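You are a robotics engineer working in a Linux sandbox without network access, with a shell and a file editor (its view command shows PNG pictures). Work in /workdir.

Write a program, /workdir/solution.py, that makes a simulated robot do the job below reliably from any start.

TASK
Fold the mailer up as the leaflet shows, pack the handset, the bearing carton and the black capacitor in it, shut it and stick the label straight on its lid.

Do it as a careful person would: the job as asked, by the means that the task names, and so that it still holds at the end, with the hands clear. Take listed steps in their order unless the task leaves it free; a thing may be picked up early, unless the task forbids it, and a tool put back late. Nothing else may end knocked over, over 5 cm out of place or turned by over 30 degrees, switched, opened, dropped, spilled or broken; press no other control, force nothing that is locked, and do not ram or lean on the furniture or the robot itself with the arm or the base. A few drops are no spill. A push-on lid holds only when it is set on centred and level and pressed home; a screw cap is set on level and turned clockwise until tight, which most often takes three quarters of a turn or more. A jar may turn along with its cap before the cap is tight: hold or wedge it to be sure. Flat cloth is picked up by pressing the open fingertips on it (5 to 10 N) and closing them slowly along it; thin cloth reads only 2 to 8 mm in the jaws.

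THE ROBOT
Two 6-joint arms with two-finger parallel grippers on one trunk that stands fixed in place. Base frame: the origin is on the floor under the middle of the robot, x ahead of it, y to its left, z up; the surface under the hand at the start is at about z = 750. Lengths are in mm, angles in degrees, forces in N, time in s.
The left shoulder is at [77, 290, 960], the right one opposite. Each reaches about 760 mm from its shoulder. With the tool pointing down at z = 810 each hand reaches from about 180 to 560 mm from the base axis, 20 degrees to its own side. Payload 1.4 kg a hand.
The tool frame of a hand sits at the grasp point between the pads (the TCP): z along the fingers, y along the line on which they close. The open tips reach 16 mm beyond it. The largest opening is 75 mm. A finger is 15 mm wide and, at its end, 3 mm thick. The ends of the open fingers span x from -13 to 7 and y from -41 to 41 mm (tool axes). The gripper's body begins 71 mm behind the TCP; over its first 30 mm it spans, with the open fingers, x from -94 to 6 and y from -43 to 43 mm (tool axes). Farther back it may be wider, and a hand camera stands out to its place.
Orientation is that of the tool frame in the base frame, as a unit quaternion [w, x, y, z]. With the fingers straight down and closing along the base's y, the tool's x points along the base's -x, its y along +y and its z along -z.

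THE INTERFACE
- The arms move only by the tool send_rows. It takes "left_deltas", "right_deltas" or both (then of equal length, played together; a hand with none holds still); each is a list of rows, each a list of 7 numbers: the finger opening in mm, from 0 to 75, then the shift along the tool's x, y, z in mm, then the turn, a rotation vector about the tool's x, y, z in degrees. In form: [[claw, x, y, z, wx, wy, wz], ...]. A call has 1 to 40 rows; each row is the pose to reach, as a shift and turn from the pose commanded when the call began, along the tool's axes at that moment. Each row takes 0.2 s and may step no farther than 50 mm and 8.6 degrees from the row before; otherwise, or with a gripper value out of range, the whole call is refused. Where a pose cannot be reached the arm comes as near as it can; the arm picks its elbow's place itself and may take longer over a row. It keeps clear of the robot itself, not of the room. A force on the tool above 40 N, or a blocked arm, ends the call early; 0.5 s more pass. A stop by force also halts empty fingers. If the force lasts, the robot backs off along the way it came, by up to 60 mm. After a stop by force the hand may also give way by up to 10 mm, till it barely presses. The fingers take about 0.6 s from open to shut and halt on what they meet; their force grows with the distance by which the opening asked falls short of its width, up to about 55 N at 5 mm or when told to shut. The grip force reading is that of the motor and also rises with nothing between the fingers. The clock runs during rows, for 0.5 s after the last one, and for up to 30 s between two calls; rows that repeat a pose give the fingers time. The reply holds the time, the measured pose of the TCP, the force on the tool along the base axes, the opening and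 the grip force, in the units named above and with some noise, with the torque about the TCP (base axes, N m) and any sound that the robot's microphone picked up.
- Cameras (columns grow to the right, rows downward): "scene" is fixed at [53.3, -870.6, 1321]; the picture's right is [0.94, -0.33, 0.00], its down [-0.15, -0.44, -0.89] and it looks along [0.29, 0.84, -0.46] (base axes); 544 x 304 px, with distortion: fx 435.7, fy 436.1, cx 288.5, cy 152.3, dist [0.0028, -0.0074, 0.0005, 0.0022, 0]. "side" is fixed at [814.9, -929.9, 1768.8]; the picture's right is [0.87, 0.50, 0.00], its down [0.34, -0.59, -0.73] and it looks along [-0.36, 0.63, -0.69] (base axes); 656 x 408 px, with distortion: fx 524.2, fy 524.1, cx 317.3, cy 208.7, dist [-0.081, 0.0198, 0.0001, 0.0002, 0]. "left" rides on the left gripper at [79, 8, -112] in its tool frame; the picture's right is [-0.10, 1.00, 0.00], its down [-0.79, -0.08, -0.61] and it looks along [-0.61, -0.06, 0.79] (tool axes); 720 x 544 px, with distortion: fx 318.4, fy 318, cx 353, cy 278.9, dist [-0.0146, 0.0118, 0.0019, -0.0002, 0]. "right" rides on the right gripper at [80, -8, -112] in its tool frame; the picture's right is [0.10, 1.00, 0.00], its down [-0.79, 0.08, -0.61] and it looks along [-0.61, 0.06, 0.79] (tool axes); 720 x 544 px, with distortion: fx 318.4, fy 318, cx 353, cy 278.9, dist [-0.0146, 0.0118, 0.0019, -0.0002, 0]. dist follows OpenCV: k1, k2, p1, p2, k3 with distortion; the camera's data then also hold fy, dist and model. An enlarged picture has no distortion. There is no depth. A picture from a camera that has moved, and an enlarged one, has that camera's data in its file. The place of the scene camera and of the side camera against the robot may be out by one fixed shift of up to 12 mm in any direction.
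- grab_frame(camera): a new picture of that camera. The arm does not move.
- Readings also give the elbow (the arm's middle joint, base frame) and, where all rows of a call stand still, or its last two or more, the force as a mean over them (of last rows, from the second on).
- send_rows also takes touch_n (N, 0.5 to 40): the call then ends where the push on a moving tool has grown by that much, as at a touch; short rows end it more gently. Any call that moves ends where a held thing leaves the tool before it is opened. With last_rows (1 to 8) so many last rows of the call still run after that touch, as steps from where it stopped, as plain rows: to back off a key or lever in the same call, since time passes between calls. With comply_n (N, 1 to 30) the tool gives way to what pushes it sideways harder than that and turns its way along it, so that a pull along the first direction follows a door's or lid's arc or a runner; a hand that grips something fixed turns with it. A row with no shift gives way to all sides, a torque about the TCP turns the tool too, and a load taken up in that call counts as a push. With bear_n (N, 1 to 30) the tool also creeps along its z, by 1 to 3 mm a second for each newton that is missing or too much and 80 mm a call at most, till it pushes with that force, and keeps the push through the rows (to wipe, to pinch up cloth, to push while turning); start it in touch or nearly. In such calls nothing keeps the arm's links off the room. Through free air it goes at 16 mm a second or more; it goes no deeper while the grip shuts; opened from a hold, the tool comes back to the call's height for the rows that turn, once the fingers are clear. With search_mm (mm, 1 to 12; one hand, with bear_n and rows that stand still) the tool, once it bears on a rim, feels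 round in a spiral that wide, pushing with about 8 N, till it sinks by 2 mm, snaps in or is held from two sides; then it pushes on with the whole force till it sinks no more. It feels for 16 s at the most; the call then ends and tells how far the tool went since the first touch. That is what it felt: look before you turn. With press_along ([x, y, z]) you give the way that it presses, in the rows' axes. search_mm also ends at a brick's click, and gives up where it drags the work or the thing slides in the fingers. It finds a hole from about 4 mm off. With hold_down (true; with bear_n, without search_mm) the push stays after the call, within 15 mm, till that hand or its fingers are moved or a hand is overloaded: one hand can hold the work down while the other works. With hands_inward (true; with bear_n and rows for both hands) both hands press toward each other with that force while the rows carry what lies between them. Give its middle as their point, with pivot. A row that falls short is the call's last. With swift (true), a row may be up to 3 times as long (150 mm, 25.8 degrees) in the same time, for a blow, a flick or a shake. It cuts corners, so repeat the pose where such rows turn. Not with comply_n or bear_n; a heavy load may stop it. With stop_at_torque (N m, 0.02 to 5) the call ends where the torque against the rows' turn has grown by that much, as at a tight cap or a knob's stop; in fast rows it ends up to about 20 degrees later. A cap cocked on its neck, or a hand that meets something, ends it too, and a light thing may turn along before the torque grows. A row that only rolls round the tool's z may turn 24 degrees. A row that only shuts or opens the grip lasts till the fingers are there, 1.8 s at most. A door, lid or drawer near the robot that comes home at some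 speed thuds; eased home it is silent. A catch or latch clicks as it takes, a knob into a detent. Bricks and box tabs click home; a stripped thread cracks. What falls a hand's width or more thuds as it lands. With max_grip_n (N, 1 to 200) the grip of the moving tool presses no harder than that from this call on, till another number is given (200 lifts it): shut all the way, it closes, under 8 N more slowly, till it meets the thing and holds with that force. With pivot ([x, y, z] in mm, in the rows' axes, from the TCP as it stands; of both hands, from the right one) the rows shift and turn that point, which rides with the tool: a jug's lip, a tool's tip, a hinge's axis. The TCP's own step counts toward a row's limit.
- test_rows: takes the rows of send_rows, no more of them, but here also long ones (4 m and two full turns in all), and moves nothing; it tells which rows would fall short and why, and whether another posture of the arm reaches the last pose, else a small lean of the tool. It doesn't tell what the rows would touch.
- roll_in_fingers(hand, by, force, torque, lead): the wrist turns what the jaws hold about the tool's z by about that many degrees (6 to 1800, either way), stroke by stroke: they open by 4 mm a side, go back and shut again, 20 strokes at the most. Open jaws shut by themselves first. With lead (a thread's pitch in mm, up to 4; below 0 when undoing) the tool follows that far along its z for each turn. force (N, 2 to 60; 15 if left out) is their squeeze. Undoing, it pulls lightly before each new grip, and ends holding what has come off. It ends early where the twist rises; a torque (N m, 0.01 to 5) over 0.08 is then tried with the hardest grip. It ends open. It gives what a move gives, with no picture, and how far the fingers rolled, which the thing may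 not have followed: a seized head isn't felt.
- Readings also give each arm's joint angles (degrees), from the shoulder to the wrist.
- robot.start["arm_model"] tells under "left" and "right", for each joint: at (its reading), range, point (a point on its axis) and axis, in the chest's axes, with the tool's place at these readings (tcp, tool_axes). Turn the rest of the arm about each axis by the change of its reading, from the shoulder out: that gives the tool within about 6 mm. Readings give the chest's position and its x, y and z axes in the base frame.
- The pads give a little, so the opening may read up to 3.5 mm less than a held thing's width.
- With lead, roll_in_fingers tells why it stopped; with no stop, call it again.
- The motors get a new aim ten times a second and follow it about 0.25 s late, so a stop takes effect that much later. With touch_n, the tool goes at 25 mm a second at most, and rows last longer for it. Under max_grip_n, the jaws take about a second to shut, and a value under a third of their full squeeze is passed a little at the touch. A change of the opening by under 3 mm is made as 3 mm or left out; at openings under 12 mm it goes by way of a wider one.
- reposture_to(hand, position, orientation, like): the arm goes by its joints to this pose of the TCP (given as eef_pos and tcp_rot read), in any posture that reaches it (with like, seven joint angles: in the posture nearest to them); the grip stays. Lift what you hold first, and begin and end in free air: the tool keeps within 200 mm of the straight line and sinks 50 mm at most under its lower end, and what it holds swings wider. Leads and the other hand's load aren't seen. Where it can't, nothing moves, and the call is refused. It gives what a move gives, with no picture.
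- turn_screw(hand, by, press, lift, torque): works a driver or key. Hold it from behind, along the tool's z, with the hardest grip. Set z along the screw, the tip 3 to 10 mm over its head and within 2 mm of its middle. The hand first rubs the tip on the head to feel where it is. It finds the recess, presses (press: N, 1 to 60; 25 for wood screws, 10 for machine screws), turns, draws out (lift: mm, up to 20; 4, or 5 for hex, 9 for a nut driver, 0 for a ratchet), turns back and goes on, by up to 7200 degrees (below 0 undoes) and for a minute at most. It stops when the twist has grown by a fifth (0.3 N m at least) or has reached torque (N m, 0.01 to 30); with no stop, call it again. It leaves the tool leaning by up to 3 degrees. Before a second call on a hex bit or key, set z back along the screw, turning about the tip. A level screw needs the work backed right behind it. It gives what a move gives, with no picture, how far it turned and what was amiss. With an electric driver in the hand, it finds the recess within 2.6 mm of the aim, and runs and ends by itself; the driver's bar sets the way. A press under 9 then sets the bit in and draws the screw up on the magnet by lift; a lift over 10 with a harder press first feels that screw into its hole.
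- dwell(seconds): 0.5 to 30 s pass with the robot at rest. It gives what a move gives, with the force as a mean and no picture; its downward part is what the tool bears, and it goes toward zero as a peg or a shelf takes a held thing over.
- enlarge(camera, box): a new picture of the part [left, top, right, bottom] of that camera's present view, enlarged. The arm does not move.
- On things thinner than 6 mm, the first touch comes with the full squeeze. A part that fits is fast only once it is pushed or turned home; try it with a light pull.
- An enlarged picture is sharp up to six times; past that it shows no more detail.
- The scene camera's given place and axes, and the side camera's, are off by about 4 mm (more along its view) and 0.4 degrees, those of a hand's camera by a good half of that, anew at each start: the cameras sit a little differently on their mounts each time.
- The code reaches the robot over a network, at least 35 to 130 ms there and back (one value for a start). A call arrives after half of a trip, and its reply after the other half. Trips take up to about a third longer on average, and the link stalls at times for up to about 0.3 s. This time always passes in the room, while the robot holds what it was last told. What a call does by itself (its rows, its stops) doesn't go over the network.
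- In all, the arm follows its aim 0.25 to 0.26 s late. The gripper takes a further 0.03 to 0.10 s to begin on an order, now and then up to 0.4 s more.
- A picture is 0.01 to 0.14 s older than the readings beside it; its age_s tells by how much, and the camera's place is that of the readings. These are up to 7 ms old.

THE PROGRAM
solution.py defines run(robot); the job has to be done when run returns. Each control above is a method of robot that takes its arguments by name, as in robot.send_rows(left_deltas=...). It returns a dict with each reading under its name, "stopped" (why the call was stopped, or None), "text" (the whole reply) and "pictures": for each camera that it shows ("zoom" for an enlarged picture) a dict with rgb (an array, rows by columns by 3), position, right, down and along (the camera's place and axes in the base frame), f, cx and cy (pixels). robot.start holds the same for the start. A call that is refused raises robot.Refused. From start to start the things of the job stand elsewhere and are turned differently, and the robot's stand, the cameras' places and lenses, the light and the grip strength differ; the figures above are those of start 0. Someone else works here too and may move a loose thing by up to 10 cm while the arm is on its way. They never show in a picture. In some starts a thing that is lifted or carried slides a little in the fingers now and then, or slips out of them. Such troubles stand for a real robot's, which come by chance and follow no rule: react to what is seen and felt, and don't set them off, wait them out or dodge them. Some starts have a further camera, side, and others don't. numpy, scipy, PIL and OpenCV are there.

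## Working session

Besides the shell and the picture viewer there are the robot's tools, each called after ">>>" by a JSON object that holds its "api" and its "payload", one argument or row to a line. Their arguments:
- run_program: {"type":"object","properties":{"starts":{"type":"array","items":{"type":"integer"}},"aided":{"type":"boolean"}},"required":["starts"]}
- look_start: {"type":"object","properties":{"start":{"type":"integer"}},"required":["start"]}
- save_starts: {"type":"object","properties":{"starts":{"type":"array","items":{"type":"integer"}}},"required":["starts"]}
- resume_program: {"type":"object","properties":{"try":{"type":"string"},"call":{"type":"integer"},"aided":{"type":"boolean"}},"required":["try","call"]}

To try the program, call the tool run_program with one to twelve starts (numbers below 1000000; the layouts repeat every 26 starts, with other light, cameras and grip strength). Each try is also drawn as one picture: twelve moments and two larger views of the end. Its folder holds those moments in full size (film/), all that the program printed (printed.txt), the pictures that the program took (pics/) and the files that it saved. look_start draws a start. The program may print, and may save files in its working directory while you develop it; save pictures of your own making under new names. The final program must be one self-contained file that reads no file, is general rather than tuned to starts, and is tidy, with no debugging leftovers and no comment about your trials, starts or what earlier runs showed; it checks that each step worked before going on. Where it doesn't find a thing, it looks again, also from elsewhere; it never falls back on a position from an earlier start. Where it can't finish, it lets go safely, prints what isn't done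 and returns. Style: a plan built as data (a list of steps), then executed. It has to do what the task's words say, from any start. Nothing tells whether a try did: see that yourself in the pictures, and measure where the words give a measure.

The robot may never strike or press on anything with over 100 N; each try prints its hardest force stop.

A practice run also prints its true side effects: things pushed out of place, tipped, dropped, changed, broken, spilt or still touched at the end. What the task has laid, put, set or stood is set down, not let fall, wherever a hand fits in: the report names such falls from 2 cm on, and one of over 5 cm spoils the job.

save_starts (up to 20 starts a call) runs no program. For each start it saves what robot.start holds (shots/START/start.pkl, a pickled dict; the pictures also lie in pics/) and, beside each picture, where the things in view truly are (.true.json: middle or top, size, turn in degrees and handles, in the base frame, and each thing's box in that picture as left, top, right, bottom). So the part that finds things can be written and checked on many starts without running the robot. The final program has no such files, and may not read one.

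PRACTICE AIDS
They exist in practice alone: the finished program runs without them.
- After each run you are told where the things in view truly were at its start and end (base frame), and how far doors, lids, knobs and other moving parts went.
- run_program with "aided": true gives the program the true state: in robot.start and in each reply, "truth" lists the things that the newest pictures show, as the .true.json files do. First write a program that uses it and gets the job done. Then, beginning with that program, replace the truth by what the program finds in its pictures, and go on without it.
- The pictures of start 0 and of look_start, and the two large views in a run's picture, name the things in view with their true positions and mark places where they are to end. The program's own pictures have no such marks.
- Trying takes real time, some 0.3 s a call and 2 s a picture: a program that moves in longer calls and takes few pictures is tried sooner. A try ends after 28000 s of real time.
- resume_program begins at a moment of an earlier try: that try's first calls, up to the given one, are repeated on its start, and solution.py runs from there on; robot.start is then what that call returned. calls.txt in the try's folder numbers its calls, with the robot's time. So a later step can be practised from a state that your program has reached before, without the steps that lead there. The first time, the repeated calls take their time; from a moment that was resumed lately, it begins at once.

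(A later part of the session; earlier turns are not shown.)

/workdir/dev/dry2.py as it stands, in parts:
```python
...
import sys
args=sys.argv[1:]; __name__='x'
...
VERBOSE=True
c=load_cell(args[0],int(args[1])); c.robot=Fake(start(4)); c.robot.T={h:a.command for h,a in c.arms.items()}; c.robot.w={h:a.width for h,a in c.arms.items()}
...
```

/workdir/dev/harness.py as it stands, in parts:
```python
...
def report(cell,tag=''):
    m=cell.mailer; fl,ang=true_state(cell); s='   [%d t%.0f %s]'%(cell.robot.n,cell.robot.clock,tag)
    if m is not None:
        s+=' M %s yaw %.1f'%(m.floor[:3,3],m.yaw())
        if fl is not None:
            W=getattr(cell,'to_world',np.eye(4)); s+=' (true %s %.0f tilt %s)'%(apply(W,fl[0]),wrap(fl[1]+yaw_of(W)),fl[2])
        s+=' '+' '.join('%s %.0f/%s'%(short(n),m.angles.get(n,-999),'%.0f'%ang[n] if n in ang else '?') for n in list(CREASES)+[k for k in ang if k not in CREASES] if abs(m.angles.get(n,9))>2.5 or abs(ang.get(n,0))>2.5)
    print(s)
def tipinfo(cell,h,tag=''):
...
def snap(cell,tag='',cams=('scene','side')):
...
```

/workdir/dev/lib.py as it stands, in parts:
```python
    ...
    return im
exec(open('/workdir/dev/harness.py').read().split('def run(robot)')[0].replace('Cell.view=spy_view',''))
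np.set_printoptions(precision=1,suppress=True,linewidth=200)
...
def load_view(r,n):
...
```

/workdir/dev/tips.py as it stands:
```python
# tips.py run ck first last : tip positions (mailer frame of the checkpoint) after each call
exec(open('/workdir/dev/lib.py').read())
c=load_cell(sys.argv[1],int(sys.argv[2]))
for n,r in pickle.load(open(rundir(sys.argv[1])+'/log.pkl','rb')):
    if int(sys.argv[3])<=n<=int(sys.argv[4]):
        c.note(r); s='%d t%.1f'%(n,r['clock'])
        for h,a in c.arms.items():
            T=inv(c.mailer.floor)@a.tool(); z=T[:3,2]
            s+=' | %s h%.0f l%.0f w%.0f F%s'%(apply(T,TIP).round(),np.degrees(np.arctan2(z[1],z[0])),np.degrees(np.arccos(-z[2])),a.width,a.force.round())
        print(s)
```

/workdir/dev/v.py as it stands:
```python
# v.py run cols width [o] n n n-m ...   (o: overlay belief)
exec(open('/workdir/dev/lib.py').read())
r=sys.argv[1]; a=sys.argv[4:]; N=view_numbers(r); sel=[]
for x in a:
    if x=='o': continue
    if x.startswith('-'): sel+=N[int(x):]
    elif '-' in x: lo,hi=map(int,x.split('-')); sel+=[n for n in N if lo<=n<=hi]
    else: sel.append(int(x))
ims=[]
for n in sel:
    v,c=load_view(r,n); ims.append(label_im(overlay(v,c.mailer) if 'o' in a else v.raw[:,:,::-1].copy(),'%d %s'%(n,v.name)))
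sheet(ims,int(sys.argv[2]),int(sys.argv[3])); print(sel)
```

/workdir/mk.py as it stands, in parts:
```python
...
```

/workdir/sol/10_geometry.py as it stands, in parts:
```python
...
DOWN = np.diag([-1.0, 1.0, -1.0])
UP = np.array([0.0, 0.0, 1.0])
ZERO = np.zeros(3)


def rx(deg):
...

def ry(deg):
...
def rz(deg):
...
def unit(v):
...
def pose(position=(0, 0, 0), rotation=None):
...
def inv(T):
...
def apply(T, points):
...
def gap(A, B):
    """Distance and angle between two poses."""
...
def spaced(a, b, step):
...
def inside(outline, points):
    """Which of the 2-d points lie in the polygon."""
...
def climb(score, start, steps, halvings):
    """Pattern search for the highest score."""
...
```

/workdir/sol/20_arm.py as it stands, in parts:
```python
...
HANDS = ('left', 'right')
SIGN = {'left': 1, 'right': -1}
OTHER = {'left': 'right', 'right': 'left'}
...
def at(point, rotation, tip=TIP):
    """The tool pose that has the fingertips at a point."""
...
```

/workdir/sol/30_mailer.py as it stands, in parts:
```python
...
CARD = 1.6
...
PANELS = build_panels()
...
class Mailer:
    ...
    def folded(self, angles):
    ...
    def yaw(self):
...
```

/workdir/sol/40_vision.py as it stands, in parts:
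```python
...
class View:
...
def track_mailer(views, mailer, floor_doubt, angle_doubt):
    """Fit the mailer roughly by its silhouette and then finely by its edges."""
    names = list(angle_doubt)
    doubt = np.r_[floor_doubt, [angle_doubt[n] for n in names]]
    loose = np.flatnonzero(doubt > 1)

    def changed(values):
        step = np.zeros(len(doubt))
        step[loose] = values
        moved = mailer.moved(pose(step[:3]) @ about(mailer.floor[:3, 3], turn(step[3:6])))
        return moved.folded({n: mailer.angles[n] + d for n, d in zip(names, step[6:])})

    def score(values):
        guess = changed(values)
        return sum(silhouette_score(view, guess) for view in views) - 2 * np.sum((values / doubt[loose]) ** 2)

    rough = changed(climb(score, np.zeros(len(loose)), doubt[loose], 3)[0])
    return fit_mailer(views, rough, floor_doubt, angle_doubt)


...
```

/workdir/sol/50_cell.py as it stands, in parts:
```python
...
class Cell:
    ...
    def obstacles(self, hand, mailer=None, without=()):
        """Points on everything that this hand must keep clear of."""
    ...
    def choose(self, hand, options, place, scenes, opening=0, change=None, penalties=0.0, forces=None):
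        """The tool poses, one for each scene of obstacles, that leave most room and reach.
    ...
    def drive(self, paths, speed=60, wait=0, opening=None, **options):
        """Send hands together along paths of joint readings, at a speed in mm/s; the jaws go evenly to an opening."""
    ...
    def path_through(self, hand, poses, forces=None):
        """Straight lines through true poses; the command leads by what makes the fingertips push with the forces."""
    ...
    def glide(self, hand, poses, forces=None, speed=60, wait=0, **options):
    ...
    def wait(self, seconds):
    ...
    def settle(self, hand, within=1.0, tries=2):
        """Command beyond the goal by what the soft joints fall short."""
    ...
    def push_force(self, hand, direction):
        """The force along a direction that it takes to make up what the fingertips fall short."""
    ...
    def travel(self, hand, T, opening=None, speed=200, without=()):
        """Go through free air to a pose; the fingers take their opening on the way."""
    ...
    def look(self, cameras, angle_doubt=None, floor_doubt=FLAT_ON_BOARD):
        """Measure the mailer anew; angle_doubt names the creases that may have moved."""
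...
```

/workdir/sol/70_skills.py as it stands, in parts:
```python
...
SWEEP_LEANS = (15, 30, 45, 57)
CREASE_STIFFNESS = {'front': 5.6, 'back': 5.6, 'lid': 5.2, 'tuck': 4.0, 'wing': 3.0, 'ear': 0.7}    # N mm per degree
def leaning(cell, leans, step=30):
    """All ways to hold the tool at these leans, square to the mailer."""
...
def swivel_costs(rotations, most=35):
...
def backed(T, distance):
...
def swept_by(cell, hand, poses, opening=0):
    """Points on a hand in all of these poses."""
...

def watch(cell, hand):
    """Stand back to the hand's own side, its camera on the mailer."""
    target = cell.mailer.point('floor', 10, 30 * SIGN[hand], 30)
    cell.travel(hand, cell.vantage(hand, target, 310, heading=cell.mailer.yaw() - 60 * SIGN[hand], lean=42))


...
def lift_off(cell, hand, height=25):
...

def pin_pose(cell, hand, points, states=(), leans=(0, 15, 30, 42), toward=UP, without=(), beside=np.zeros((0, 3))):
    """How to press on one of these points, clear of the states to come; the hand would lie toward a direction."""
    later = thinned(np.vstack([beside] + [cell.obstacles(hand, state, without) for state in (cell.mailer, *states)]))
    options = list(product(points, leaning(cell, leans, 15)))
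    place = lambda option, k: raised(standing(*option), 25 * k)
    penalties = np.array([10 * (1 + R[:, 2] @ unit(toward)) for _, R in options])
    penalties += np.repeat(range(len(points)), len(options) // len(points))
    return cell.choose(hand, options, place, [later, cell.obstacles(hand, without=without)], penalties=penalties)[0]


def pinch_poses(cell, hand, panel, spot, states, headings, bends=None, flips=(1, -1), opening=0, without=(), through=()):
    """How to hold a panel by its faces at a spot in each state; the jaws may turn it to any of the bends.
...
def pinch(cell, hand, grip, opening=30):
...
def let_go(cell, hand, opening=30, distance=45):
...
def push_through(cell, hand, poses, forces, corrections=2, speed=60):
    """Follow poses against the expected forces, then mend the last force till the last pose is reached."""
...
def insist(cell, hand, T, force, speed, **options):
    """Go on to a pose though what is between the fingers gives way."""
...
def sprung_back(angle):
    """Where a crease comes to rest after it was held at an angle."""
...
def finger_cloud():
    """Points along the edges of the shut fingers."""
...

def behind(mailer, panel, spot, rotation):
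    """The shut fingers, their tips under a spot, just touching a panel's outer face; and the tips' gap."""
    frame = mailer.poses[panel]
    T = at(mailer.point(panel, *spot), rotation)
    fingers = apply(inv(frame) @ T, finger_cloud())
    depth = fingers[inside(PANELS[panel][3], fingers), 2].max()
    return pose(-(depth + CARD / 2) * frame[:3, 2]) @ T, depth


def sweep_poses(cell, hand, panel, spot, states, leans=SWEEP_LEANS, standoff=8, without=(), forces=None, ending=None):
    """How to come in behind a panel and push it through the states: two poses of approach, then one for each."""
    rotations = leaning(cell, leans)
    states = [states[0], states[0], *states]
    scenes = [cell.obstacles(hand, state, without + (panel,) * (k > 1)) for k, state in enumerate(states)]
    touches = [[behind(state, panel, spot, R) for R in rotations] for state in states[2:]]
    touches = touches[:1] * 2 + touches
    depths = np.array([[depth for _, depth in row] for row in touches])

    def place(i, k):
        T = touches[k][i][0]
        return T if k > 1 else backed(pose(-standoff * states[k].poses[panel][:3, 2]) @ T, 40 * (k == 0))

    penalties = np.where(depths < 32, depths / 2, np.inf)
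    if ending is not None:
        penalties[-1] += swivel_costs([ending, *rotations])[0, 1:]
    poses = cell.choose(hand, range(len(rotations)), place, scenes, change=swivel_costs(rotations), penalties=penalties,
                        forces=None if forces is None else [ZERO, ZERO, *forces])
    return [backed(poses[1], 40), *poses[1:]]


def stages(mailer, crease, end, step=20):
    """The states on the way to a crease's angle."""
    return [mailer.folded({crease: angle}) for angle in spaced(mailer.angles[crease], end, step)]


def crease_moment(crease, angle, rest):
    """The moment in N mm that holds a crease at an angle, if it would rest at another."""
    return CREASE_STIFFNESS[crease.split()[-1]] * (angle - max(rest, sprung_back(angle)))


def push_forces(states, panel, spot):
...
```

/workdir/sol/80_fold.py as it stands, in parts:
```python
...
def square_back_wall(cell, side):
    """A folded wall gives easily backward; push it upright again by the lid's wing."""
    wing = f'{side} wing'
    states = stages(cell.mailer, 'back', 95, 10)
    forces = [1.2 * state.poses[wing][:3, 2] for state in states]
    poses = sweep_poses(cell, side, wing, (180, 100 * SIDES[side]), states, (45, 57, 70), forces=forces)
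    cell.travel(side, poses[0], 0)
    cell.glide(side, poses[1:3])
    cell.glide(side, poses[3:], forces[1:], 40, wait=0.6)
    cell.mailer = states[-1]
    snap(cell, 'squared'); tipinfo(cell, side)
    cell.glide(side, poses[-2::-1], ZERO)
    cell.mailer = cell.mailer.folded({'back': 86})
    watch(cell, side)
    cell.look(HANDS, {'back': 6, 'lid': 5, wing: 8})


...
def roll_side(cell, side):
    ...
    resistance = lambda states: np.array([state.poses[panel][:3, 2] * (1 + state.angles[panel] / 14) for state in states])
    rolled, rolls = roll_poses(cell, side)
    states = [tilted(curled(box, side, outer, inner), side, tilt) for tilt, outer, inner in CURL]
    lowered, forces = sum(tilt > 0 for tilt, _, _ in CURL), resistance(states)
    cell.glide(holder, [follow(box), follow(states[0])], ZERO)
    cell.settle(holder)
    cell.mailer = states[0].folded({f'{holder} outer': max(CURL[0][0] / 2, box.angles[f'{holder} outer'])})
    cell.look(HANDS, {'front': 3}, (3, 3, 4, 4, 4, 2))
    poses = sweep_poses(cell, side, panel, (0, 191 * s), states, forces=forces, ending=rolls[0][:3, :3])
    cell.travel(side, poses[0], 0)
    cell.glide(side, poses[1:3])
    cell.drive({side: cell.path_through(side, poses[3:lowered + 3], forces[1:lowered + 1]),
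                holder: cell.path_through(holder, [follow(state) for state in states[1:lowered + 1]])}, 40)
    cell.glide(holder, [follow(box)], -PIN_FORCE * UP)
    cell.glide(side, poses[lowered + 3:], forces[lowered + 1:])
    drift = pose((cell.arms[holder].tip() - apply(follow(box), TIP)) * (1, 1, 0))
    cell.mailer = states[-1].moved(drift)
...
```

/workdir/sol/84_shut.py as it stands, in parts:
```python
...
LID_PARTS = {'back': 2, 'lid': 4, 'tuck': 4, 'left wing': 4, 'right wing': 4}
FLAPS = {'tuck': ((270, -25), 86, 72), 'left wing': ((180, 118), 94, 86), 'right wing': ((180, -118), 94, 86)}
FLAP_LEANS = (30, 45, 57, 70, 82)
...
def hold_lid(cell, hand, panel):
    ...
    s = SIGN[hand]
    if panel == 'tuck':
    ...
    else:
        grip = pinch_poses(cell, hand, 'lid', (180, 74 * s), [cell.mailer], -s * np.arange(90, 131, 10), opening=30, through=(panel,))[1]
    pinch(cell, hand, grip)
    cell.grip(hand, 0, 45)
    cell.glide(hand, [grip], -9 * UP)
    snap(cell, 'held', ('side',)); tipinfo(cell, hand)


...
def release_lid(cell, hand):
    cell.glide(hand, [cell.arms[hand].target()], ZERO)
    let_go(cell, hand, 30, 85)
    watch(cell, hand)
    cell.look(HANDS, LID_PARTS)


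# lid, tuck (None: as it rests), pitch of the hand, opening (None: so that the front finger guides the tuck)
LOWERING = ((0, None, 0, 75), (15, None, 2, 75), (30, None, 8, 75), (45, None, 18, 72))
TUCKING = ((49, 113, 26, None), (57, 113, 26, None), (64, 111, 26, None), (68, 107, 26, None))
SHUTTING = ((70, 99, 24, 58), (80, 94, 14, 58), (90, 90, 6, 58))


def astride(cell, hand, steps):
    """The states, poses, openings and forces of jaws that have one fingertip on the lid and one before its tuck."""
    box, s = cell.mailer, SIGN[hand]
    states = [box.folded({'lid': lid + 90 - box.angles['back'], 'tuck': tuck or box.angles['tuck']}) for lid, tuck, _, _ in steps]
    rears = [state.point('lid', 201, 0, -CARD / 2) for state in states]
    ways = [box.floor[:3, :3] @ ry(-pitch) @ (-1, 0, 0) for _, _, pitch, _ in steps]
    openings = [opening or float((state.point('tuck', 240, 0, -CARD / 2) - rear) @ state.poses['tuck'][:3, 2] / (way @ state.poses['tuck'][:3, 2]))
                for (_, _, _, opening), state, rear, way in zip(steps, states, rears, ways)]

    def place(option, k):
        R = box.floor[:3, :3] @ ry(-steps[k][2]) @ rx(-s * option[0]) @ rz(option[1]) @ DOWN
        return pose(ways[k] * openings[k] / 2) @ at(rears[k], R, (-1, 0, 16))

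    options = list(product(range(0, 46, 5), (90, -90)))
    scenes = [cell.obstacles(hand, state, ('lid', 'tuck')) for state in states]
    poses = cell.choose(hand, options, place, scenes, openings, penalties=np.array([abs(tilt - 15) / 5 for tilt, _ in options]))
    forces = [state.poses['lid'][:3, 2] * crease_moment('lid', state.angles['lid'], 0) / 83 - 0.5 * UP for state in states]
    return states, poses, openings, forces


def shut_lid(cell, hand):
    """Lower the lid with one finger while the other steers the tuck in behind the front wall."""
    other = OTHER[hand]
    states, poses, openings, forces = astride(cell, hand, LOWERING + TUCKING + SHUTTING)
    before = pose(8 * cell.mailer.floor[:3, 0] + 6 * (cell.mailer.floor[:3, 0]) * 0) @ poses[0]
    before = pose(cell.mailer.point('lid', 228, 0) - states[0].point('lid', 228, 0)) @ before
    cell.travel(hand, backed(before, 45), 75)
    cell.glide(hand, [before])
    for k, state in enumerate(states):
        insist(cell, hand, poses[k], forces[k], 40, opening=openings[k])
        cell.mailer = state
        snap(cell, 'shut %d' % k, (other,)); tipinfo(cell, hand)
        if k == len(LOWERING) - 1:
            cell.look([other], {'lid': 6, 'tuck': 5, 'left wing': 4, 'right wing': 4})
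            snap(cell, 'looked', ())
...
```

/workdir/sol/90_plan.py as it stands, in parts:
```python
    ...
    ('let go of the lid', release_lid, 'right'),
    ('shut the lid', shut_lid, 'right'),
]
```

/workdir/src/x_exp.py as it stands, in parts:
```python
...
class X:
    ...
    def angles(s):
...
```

```bash
cd /workdir && sed 's/LFE.*LI [0-9]*\/[0-9?]*//; s/RFE.*RI [0-9]*\/[0-9?]*//' runs/045_start4/printed.txt | head -32 | cut -c1-220; python3 dev/v.py 045 4 400 660-844 
```

```text
== 28 hold the lid (call 657)
   [672 t661 held] M [424.7  76.6 762.4] yaw 8.9 (true [422.8  76.  767. ] 9 tilt 2) front 86/? back 87/87  
   [672 ] l tip(m) [ 58.5  67.3 109. ] miss [ 3.9 -2.8  5. ] F [ 0.5  0.5 10.3] w 1.2
   [672 t661 real 29 cpu 0] M [424.7  76.6 762.4] yaw 8.9 (true [422.8  76.  767. ] 9 tilt 2) front 86/? back 87/87  
== 29 fold the tuck in (call 672)
   [686 t675 force 4.9 of 5.8] M [424.7  76.6 762.4] yaw 8.9 (true [423.8  77.  768. ] 10 tilt 3) front 86/? back 87/87 lid 1/6 tuck 147/74  
   [686 ] l tip(m) [ 60.7  66.8 108.8] miss [ 1.6 -2.7  5.2] F [-0.5 -0.1  9.9] w 1.2
   [686 ] r tip(m) [ 60.3 -29.7 175.6] miss [-26.2   0.5 -33.3] F [-2.2 -2.1  5.7] w 0.0
   [694 t685 flap] M [421.2  78.3 762.5] yaw 8.2 (true [421.8  78.  764. ] 8 tilt 1) front 86/? back 87/87 lid 3/2 tuck 70/42  
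   [708 t697 force 0.0 of 6.5] M [421.2  78.3 762.5] yaw 8.2 (true [422.8  78.  764. ] 8 tilt 1) front 86/? back 87/87 lid 3/2 tuck 170/41  
   [708 ] l tip(m) [ 60.   64.  109.7] miss [ 4.4 -1.6  4.8] F [-0.2  0.1  8.9] w 1.2
   [708 ] r tip(m) [ 53.1 -25.2 136.2] miss [-4.6 -0.6 -4.3] F [-0.4 -1.6 -0.2] w 0.0
   [716 t706 flap] M [423.6  76.1 762.7] yaw 8.5 (true [422.8  78.  764. ] 8 tilt 1) front 86/? back 87/87 tuck 40/41  
   [730 t718 force 1.9 of 6.6] M [423.6  76.1 762.7] yaw 8.5 (true [424.8  77.  765. ] 10 tilt 1) front 86/? back 87/87 lid 2/3 tuck 172/170  
   [730 ] l tip(m) [ 60.5  65.8 109.3] miss [ 2.1 -1.7  5.2] F [ 0.6 -0.3  9.6] w 1.2
   [730 ] r tip(m) [ 54.1 -29.7 135. ] miss [-5.5  3.8 -3.4] F [1.4 3.6 1.3] w 0.0
   [738 t727 flap] M [424.6  76.3 762.7] yaw 9.1 (true [424.8  77.  764. ] 9 tilt 1) front 86/? back 87/87 tuck 101/102  
   [738 t727 real 246 cpu 7] M [424.6  76.3 762.7] yaw 9.1 (true [424.8  77.  764. ] 9 tilt 1) front 86/? back 87/87 tuck 101/102  
== 30 fold the right wing in (call 738)
   [754 t745 force 0.0 of 4.8] M [424.6  76.3 762.7] yaw 9.1 (true [424.8  77.  764. ] 9 tilt 1) front 86/? back 87/? tuck 101/102   RW 158/160
   [754 ] l tip(m) [ 58.6  64.6 109.4] miss [ 3.6 -1.   5. ] F [-0.1  0.7  9.8] w 1.2
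   [754 ] r tip(m) [ 42.2 -41.8 126. ] miss [-2.6 -0.9 -1.7] F [-0.9  0.1  0.6] w 0.0
   [762 t756 flap] M [425.   76.5 762.8] yaw 9.1 (true [423.8  78.  764. ] 9 tilt 1) front 86/? back 87/87 tuck 101/102   RW 94/92
   [762 t756 real 105 cpu 2] M [425.   76.5 762.8] yaw 9.1 (true [423.8  78.  764. ] 9 tilt 1) front 86/? back 87/87 tuck 101/102   RW 94/92
== 31 let go of the lid (call 762)
   [774 t764 real 18 cpu 1] M [424.9  75.6 762.8] yaw 8.9 (true [423.8  78.  763. ] 9 tilt 0) front 86/? back 88/? tuck 102/?   RW 93/92
== 32 hold the lid (call 774)
   [787 t782 held] M [424.9  75.6 762.8] yaw 8.9 (true [422.8  78.  763. ] 9 tilt 0) front 86/? back 88/87 tuck 102/95   RW 93/92
   [787 ] r tip(m) [ 47.9 -13.5 168.2] miss [ 0.9 -0.4  3.4] F [-1.  -1.6  7.4] w 1.2
   [787 t782 real 31 cpu 1] M [424.9  75.6 762.8] yaw 8.9 (true [422.8  78.  763. ] 9 tilt 0) front 86/? back 88/87 tuck 102/95   RW 93/92
== 33 fold the left wing in (call 787)
   [801 t793 force 2.6 of 4.8] M [424.9  75.6 762.8] yaw 8.9 (true [422.8  78.  763. ] 9 tilt 0) front 86/? back 88/87 tuck 102/95  LW 158/160  RW 93/92
[672, 684, 685, 686, 692, 693, 694, 706, 707, 708, 714, 715, 716, 728, 729, 730, 736, 737, 738, 752, 753, 754, 760, 761, 762, 771, 772, 773, 774, 787, 799, 800, 801, 807, 808, 809, 818, 819, 820, 821, 828, 831, 834, 837, 838, 839, 840, 841, 842, 843, 844]
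```

View /workdir/runs/045_start4/film.png

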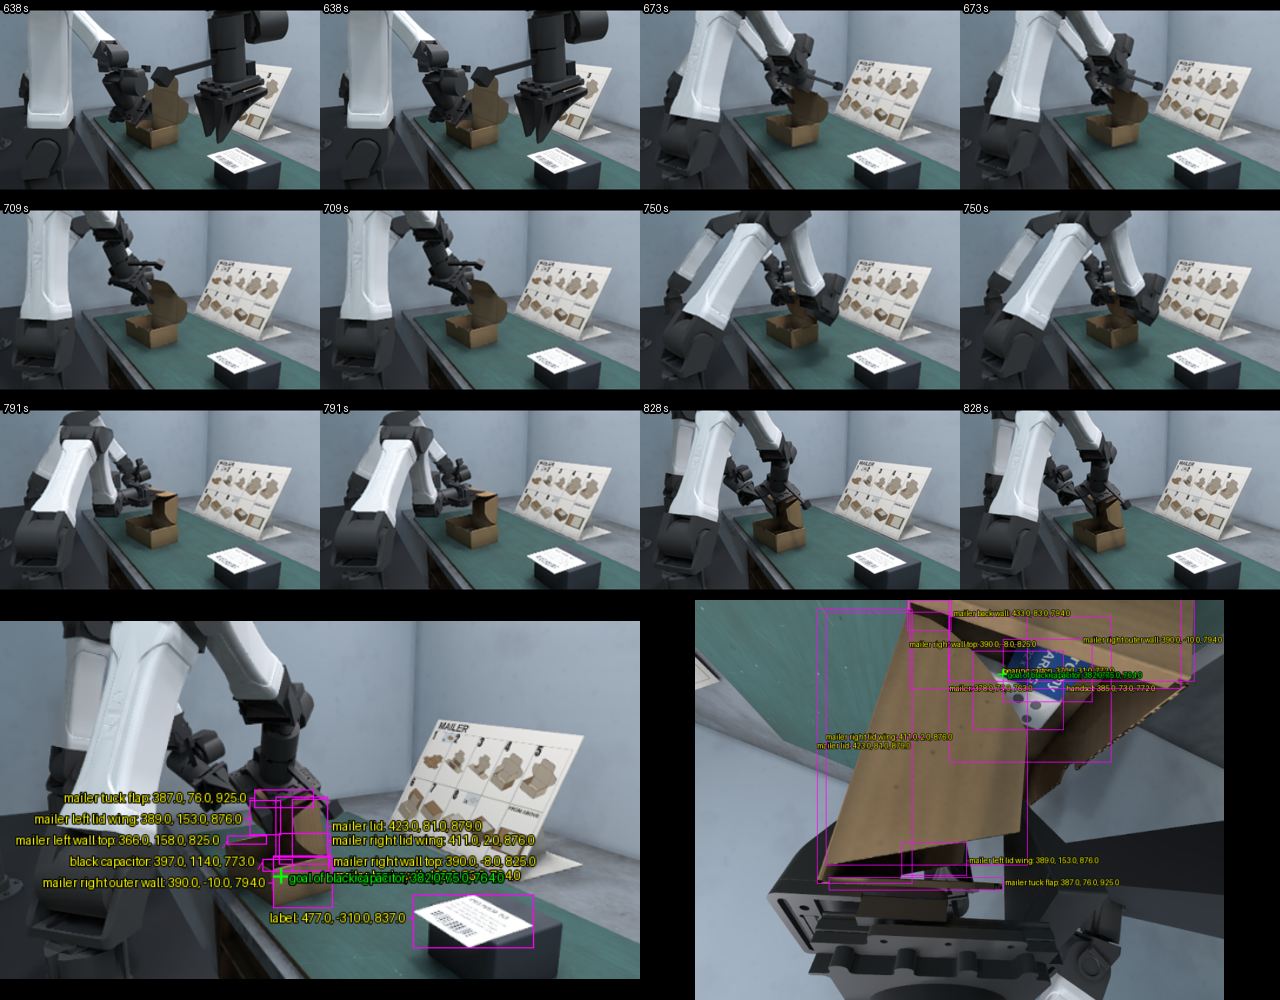

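```bash
cd /workdir && python3 dev/v.py 045 3 520 o 684 685 686 692 693 694 && python3 dev/tips.py 045 29 673 683 2>&1 | tail -15
```

```text
[684, 685, 686, 692, 693, 694]
675 t667.3 | [ 58.  67. 109.] h-91 l51 w1 F[-0.  1.  9.] | [ 88. -62. 227.] h90 l70 w0 F[-4. -1. -0.]
677 t669.3 | [ 58.  67. 109.] h-91 l52 w1 F[-1.  0. 11.] | [ 81. -26. 208.] h90 l70 w0 F[ 4.  1. -1.]
679 t673.5 | [ 60.  67. 109.] h-90 l52 w1 F[-0. -0. 10.] | [ 60. -32. 176.] h54 l63 w0 F[-4. -2.  5.]
681 t674.4 | [ 61.  67. 109.] h-90 l52 w1 F[ 1.  0. 10.] | [ 61. -31. 176.] h54 l62 w0 F[-4. -3.  5.]
683 t675.4 | [ 61.  67. 109.] h-90 l52 w1 F[-0. -0. 10.] | [ 60. -30. 176.] h54 l62 w0 F[-2. -2.  6.]
```

View /workdir/dev/m.png

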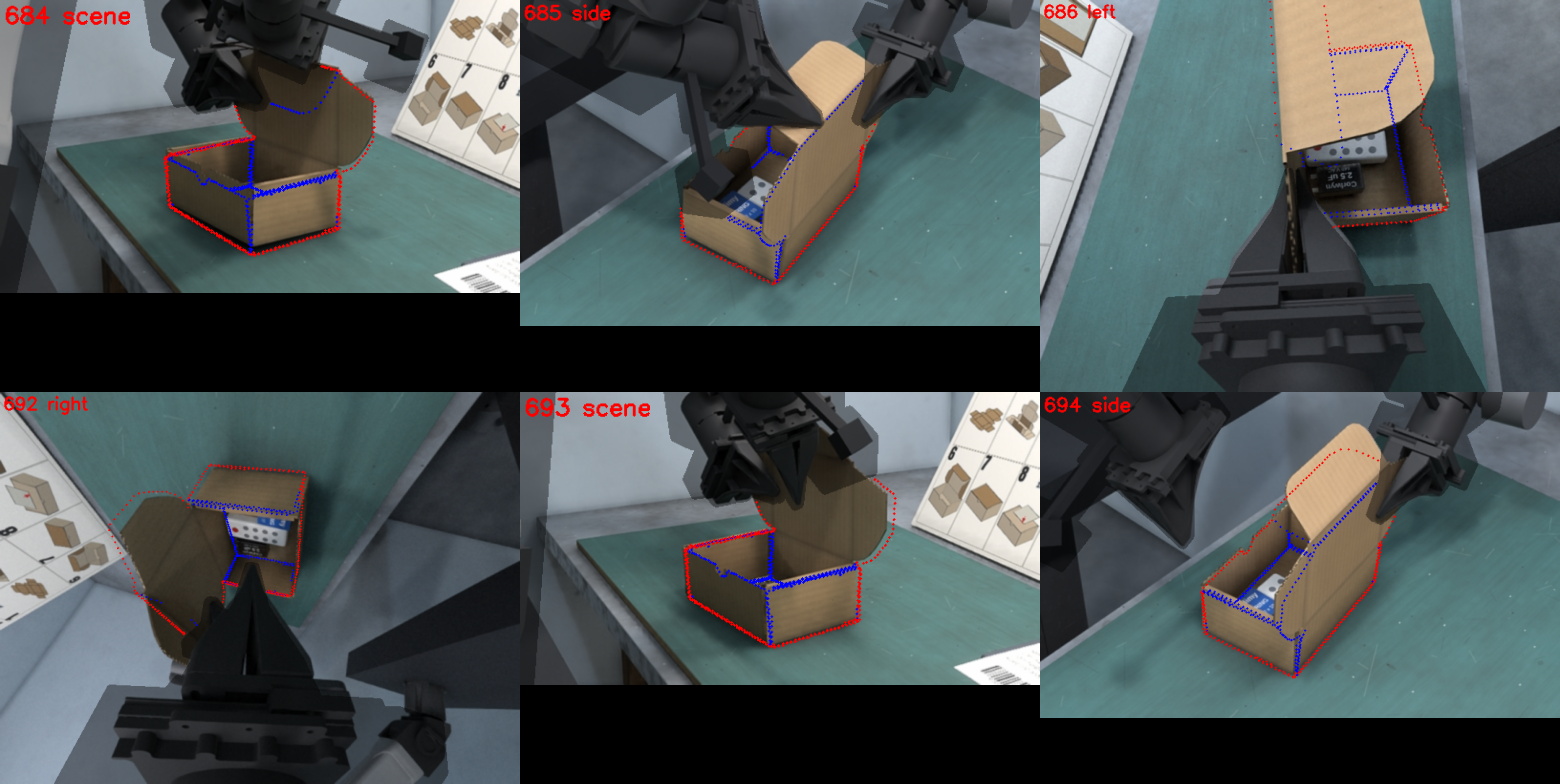

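```bash
cd /workdir && python3 - <<'E'
p='sol/70_skills.py'; s=open(p).read()
a=s.index('def behind('); 
s=s[:a]+'''def behind(mailer, panel, spot, rotation):
    """The shut fingers, their tips under a spot, just touching a panel's outer face; the tips' gap; the lever of the touch."""
    frame, (_, point, axis, outline) = mailer.poses[panel], PANELS[panel]
    T = at(mailer.point(panel, *spot), rotation)
    fingers = apply(inv(frame) @ T, finger_cloud())
    fingers = fingers[inside(outline, fingers)]
    depth = fingers[:, 2].max()
    touch = fingers[fingers[:, 2] > depth - 1].mean(0) * (1, 1, 0)
    return pose(-(depth + CARD / 2) * frame[:3, 2]) @ T, depth, np.linalg.norm(np.cross(touch - point, axis))


def sweep_poses(cell, hand, panel, spot, states, forces, leans=SWEEP_LEANS, ending=None, beside=NOTHING):
    """How to come in behind a panel and push it through the states: two poses of approach, then one for each."""
    rotations = leaning(cell, leans)
    states = [states[0], states[0], *states]
    scenes = [np.vstack([cell.obstacles(hand, state, (panel,) * (k > 1)), beside]) for k, state in enumerate(states)]
    touches = [[behind(state, panel, spot, R) for R in rotations] for state in states[2:]]
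    touches = touches[:1] * 2 + touches
    depths, levers = np.array([[touch[1:] for touch in row] for row in touches]).transpose(2, 0, 1)

    def place(i, k):
        T = touches[k][i][0]
        return T if k > 1 else backed(pose(-8 * states[k].poses[panel][:3, 2]) @ T, 40 * (k == 0))

    penalties = np.where(depths < 32, depths / 2 + (0.85 * lever_of(panel, spot) - levers).clip(0, None) ** 2 / 8, np.inf)
    if ending is not None:
        penalties[-1] += swivel_costs([ending, *rotations])[0, 1:]
    poses = cell.choose(hand, range(len(rotations)), place, scenes, change=swivel_costs(rotations), penalties=penalties,
                        forces=[ZERO, ZERO, *forces])
    return [backed(poses[1], 40), *poses[1:]]


def stages(mailer, crease, end, step=20):
    """The states on the way to a crease's angle."""
    return [mailer.folded({crease: angle}) for angle in spaced(mailer.angles[crease], end, step)]


def crease_moment(crease, angle, rest):
    """The moment in N mm that holds a crease at an angle, if it would rest at another."""
    return CREASE_STIFFNESS[crease.split()[-1]] * (angle - max(rest, sprung_back(angle)))


def lever_of(panel, spot):
    _, point, axis, _ = PANELS[panel]
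    return np.linalg.norm(np.cross((*spot, 0) - point, axis))


def push_forces(states, panel, spot):
    """The forces with which a fingertip pushes a panel; it lifts as little as its friction allows."""
    forces = []
    for state in states:
        normal = state.poses[panel][:3, 2]
        way = unit(normal * (1, 1, 0.4 if normal[2] > 0 else 1))
        moment = crease_moment(panel, state.angles[panel], states[0].angles[panel])
        forces.append(way / (way @ normal) * moment / lever_of(panel, spot))
    return np.array(forces)


def sweep(cell, hand, panel, spot, end, rest, hold=4, yielding=None, leans=SWEEP_LEANS):
    """Push a panel over to an angle, hold it there and let it spring back to about its rest.

    yielding gives the angles to which other creases give way in the second half of the push.
    """
    start = cell.mailer.angles
    states = [state.folded({crease: np.interp(state.angles[panel], (60, 130), (start[crease], angle))
                            for crease, angle in (yielding or {}).items()}) for state in stages(cell.mailer, panel, end)]
    forces = push_forces(states, panel, spot)
    poses = sweep_poses(cell, hand, panel, spot, states, forces, leans)
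    cell.travel(hand, poses[0], 0)
    cell.glide(hand, poses[1:3])
    half = (len(states) + 1) // 2
    cell.glide(hand, poses[3:half + 2], forces[1:half])
    ways = forces[half - 1:] / np.linalg.norm(forces[half - 1:], axis=1)[:, None]
    tipinfo(cell, hand, 'half %.1f' % cell.push_force(hand, ways[0]))
    forces[half - 1:] += ways * np.clip(cell.push_force(hand, ways[0]) - 1, 0, 6)
    f = push_through(cell, hand, poses[half + 1:], forces[half - 1:])
    cell.mailer = states[-1]
    snap(cell, 'force %.1f of %.1f' % (f, np.linalg.norm(forces[-1])), ('side', OTHER[hand])); tipinfo(cell, 'left'); tipinfo(cell, 'right')
    cell.wait(hold)
    back = [T for T, state in zip(poses[1:], [cell.mailer.folded({panel: states[0].angles[panel] - 12}), *states])
            if state.angles[panel] > rest - 38][::-1]
    cell.glide(hand, back[1:] + [backed(back[-1], 40)], ZERO, 90)
    cell.mailer = cell.mailer.folded({panel: rest})
'''
s=s.replace("beside=np.zeros((0, 3))","beside=NOTHING")
s=s.replace('''def watch(cell, hand):
    """Stand back to the hand's own side, its camera on the mailer."""
    target = cell.mailer.point('floor', 10, 30 * SIGN[hand], 30)''','''def watch(cell, hand, height=30):
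    """Stand back to the hand's own side, its camera on the mailer."""
    target = cell.mailer.point('floor', 10, 30 * SIGN[hand], height)''')
s=s.replace("heading=cell.mailer.yaw() - 60 * SIGN[hand], lean=42))","heading=cell.mailer.yaw() - 60 * SIGN[hand], lean=36 + height / 5))")
open(p,'w').write(s)
p='sol/10_geometry.py'; s=open(p).read()
s=s.replace("ZERO = np.zeros(3)\n","ZERO = np.zeros(3)\nNOTHING = np.zeros((0, 3))\n"); open(p,'w').write(s)
for p in ('sol/30_mailer.py','sol/60_survey.py'):
    s=open(p).read(); s=s.replace("np.zeros((0, 3))","NOTHING"); open(p,'w').write(s)
p='sol/80_fold.py'; s=open(p).read()
s=s.replace("states, (45, 57, 70), forces=forces)","states, forces, (45, 57, 70))").replace("states, forces=forces, ending=","states, forces, ending=")
open(p,'w').write(s)

p='sol/40_vision.py'; s=open(p).read()
old="    rough = changed(climb(score, np.zeros(len(loose)), doubt[loose], 3)[0])\n"
new='''    start = np.zeros(len(loose))
    for k in np.flatnonzero((loose >= 6) & (doubt[loose] >= 10)):
        start = max((start + share * doubt[loose[k]] * np.eye(len(loose))[k] for share in np.arange(-5, 2.1, 0.5)), key=score)
    rough = changed(climb(score, start, doubt[loose], 3)[0])
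'''
assert old in s; s=s.replace(old,new); open(p,'w').write(s)

p='sol/84_shut.py'; s=open(p).read()
s=s.replace("((270, -25), 86, 72)","((273, -38), 88, 72)")
s=s.replace('''        grip = pinch_poses(cell, hand, 'lid', (180, 74 * s), [cell.mailer], -s * np.arange(90, 131, 10), opening=30, through=(panel,))[1]
''','''        bends = [95 - cell.mailer.angles['back']]
        grip = pinch_poses(cell, hand, 'lid', (180, 74 * s), [cell.mailer], -s * np.arange(90, 131, 10), bends, opening=40,
                           through=(panel,))[1]
        cell.mailer = cell.mailer.folded({'lid': bends[0]})
''').replace("    pinch(cell, hand, grip)\n","    pinch(cell, hand, grip, 36)\n")
s=s.replace("    snap(cell, 'held', ('side',)); tipinfo(cell, hand)\n","    cell.look(HANDS, LID_PARTS, (3, 3, 1, 1, 1, 2))\n")
s=s.replace("        watch(cell, hand)\n        cell.look([hand], LID_PARTS | {flap: 12})","        watch(cell, hand, 110)\n        cell.look(HANDS, LID_PARTS | {flap: 12}, (3, 3, 1, 1, 1, 2))")
s=s.replace("    let_go(cell, hand, 30, 85)\n    watch(cell, hand)","    let_go(cell, hand, 30, 85)\n    watch(cell, hand, 110)")
a=s.index('# lid, tuck (None')
s=s[:a]+'''# lid, tuck (None: as it rests), pitch of the hand, opening (None: so that the front finger guides the tuck)
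LOWERING = ((0, None, 0, 75), (16, None, 2, 75), (32, None, 8, 75), (48, None, 20, 72))
TUCKING = ((50, 113, 26, None), (57, 113, 26, None), (64, 111, 26, None), (68, 107, 26, None))
SHUTTING = ((70, 99, 24, 58), (80, 94, 14, 58), (90, 90, 6, 58))


def astride(cell, hand, steps, without=()):
    """The states, poses, openings and forces of jaws that have one fingertip on the lid and one before its tuck."""
    box, s = cell.mailer, SIGN[hand]
    states = [box.folded({'lid': lid, 'back': 90, 'tuck': tuck or box.angles['tuck']}) for lid, tuck, _, _ in steps]
    rears = [state.point('lid', 201, 0, -CARD / 2) for state in states]
    ways = [box.floor[:3, :3] @ ry(-pitch) @ (-1, 0, 0) for _, _, pitch, _ in steps]
    normals = [state.poses['tuck'][:3, 2] for state in states]
    openings = [step[3] or (state.point('tuck', 240, 0, -CARD / 2) - rear) @ normal / (way @ normal)
                for step, state, rear, way, normal in zip(steps, states, rears, ways, normals)]

    def place(option, k):
        R = box.floor[:3, :3] @ ry(-steps[k][2]) @ rx(-s * option[0]) @ rz(option[1]) @ DOWN
        return pose(ways[k] * openings[k] / 2) @ at(rears[k], R, (-1, 0, 16))

    options = list(product(range(0, 46, 5), (90, -90)))
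    scenes = [cell.obstacles(hand, state, ('lid', 'tuck', *without)) for state in states]
    poses = cell.choose(hand, options, place, scenes, openings, penalties=np.array([abs(tilt - 30) / 2 for tilt, _ in options]))
    forces = [state.poses['lid'][:3, 2] * crease_moment('lid', state.angles['lid'], 0) / 83 for state in states]
    return states, poses, openings, forces


def lower_lid(cell, hand):
    """Push the lid half down while the other hand keeps the box from sliding along."""
    other = OTHER[hand]
    states, poses, openings, forces = (part[:len(LOWERING)] for part in astride(cell, hand, LOWERING + TUCKING + SHUTTING))
    stop = sweep_poses(cell, other, 'front', (-94, 8 * SIGN[other]), states[-1:], [ZERO], (45, 57, 70),
                       beside=swept_by(cell, hand, poses, 75))
    cell.travel(other, stop[0], 0)
    cell.glide(other, stop[1:])
    cell.settle(other)
    before = pose(cell.mailer.point('lid', 228, 0, -8) - states[0].point('lid', 228, 0)) @ poses[0]
    cell.travel(hand, backed(before, 45), 75)
    cell.glide(hand, [before])
    cell.settle(hand, 2, 1)
    cell.drive({hand: cell.path_through(hand, poses, forces), other: cell.path_through(other, stop[-1:], 1.5 * cell.mailer.floor[:3, 0])},
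               50)
    cell.mailer = states[-1]
    snap(cell, 'lowered', ('side',)); tipinfo(cell, hand); tipinfo(cell, other)
    cell.glide(other, stop[1::-1], ZERO)
    watch(cell, other, 70)
    cell.look(HANDS, LID_PARTS | {'lid': 8})


def shut_lid(cell, hand):
    """Lower the lid with one finger while the other steers the tuck in behind the front wall."""
    other = OTHER[hand]
    states, poses, openings, forces = astride(cell, hand, TUCKING + SHUTTING)
    for k, state in enumerate(states):
        insist(cell, hand, poses[k], forces[k], 40, opening=openings[k])
        cell.mailer = state
        snap(cell, 'shut %d' % k, (other,)); tipinfo(cell, hand)
    for force in (6, 12, 20):
        cell.glide(hand, poses[-1:], -force * UP, 30, wait=0.6)
        snap(cell, 'press %d' % force, (other,)); tipinfo(cell, hand)
    lift_off(cell, hand, 60)
    cell.wait(2)
    watch(cell, hand)
    snap(cell, 'end', HANDS)
'''
open(p,'w').write(s)
p='sol/90_plan.py'; s=open(p).read()
s=s.replace("    ('shut the lid'","    ('lower the lid', lower_lid, 'right'),\n    ('shut the lid'"); open(p,'w').write(s)
p='dev/harness.py'; s=open(p).read()
s=s.replace("if abs(m.angles.get(n,9))>2.5 or abs(ang.get(n,0))>2.5)","if (abs(m.angles.get(n,9))>2.5 or abs(ang.get(n,0))>2.5) and not (m.angles['left inner']>45 and m.angles['right inner']>45 and not cell.items.get('handset',np.eye(4))[2,3]<762.5 and n.split()[-1] in ('ear','outer','top','inner')))")
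open(p,'w').write(s)
E
cat > dev/t7.py <<'E'
exec(open('/workdir/dev/lib.py').read())
vs=[load_view('045',n) for n in (692,693,694)]; c=vs[0][1]
for sel in ([0,1,2],[0,1],[2]):
    vs=[load_view('045',n) for n in (692,693,694)]
    m,left,sh=track_mailer([vs[i][0] for i in sel],c.mailer,(3,3,1,1,1,2),LID_PARTS|{'tuck':12}); print(m.floor[:3,3],{k:round(m.angles[k]) for k in left},{k:round(v,1) for k,v in left.items()},sh)
E
export OMP_NUM_THREADS=1; python3 dev/t7.py; python3 dev/dry2.py 044 28 36
```

```text
[421.5  78.1 763.1] {'back': 87, 'lid': 3, 'tuck': 41, 'left wing': 1, 'right wing': -1} {'back': np.float64(0.3), 'lid': np.float64(0.4), 'tuck': np.float64(0.5), 'left wing': np.float64(0.9), 'right wing': np.float64(0.3)} 0.5785488958990537
[421.3  79.6 762.8] {'back': 86, 'lid': 4, 'tuck': 41, 'left wing': 1, 'right wing': 0} {'back': np.float64(0.4), 'lid': np.float64(0.6), 'tuck': np.float64(0.6), 'left wing': np.float64(1.2), 'right wing': np.float64(0.5)} 0.5221153846153846
[422.3  78.3 762.9] {'back': 87, 'lid': 2, 'tuck': 42, 'left wing': 0, 'right wing': -1} {'back': np.float64(0.4), 'lid': np.float64(0.5), 'tuck': np.float64(0.8), 'left wing': np.float64(1.2), 'right wing': np.float64(0.6)} 0.7155963302752294
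   28 hold the lid
     l h-79 l70 s175 r15 m19 | h-79 l70 s175 r9 m13 | h-79 l70 s175 r30 m13
      cpu 0 t 14
   29 fold the tuck in
     r h99 l57 s30 r23 m18 | h99 l57 s30 r15 m28 | h99 l57 s30 r25 m32 | h99 l57 s30 r29 m33 | h99 l57 s30 r29 m34 | h69 l45 s60 r29 m40 | h69 l45 s60 r25 m40 | h69 l45 s60 r27 m40 | h69 l45 s60 r25 m40 | h69 l45 s60 r23 m40 | h69 l45 s60 r21 m39
      cpu 2 t 34
   30 fold the right wing in
     r h99 l70 s0 r24 m17 | h99 l70 s0 r14 m18 | h99 l70 s0 r30 m18 | h99 l70 s0 r30 m18 | h99 l70 s0 r30 m18 | h99 l70 s0 r29 m18 | h99 l70 s0 r30 m19 | h69 l70 s30 r20 m46 | h69 l82 s60 r22 m17 | h69 l82 s60 r20 m18 | h69 l82 s60 r14 m20
      cpu 2 t 56
   31 let go of the lid
      cpu 0 t 64
   32 hold the lid
     r h9 l93 s90 r20 m11 | h9 l93 s90 r15 m16 | h9 l93 s90 r18 m16
      cpu 0 t 74
   33 fold the left wing in
     l h-81 l70 s120 r23 m19 | h-81 l70 s120 r15 m19 | h-81 l70 s120 r28 m19 | h-81 l70 s120 r30 m19 | h-81 l70 s120 r30 m19 | h-81 l70 s120 r27 m19 | h-81 l70 s120 r26 m19 | h-81 l70 s120 r21 m19 | h-51 l70 s120 r24 m19 | h-51 l70 s120 r17 m18 | h-51 l70 s120 r10 m17
      cpu 2 t 94
   34 let go of the lid
      cpu 0 t 101
   35 lower the lid
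     r h99 l35 s-0 r30 m17 | h96 l35 s3 r30 m33 | h88 l36 s13 r30 m49 | h73 l40 s32 r25 m69 | h67 l42 s40 r30 m66 | h67 l42 s40 r27 m67 | h67 l42 s40 r22 m67 | h67 l42 s40 r20 m66 | h69 l41 s38 r18 m64 | h80 l37 s23 r23 m67 | h91 l35 s10 r25 m62
     l h-51 l45 s-90 r21 m13 | h-51 l45 s-90 r15 m18 | h-51 l57 s-90 r14 m11
      cpu 1 t 119
   36 shut the lid
     r h62 l39 s44 r30 m67 | h62 l39 s44 r27 m68 | h62 l39 s44 r23 m68 | h62 l39 s44 r20 m68 | h64 l38 s41 r18 m68 | h76 l33 s26 r23 m68 | h89 l30 s11 r26 m59
      cpu 0 t 141
```

```bash
cd /workdir && python3 - <<'E'
p='sol/84_shut.py'; s=open(p).read()
s=s.replace("def astride(cell, hand, steps, without=()):","def astride(cell, hand, steps, already=False):")
s=s.replace("('lid', 'tuck', *without))","('lid', 'tuck'))")
s=s.replace("""    poses = cell.choose(hand, options, place, scenes, openings, penalties=np.array([abs(tilt - 30) / 2 for tilt, _ in options]))
""","""    penalties = [gap(cell.arms[hand].target(), place(option, 0))[1] ** 2 if already else abs(option[0] - 30) / 2 for option in options]
    poses = cell.choose(hand, options, place, scenes, openings, penalties=np.array(penalties))
""")
s=s.replace("astride(cell, hand, TUCKING + SHUTTING)\n    for k","astride(cell, hand, TUCKING + SHUTTING, True)\n    for k")
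open(p,'w').write(s)
E
export OMP_NUM_THREADS=1; python3 dev/dry2.py 045 35 36 && python3 mk.py from=045:35
```

```text
   35 lower the lid
     r h100 l35 s-1 r30 m15 | h97 l35 s2 r30 m32 | h89 l36 s13 r30 m49 | h74 l39 s32 r25 m69 | h68 l42 s40 r30 m66 | h68 l42 s40 r27 m67 | h68 l42 s40 r22 m67 | h68 l42 s40 r20 m66 | h69 l41 s37 r18 m64 | h81 l37 s23 r23 m67 | h91 l35 s9 r25 m62
     l h-51 l45 s-90 r21 m14 | h-51 l45 s-90 r15 m18 | h-51 l45 s-90 r12 m19
      cpu 1 t 22
   36 shut the lid
     r h68 l42 s40 r30 m66 | h68 l42 s40 r27 m67 | h68 l42 s40 r22 m67 | h68 l42 s40 r20 m66 | h69 l41 s37 r18 m64 | h81 l37 s23 r23 m67 | h91 l35 s9 r25 m62
      cpu 0 t 44
resume try 045_start4 call 821
```

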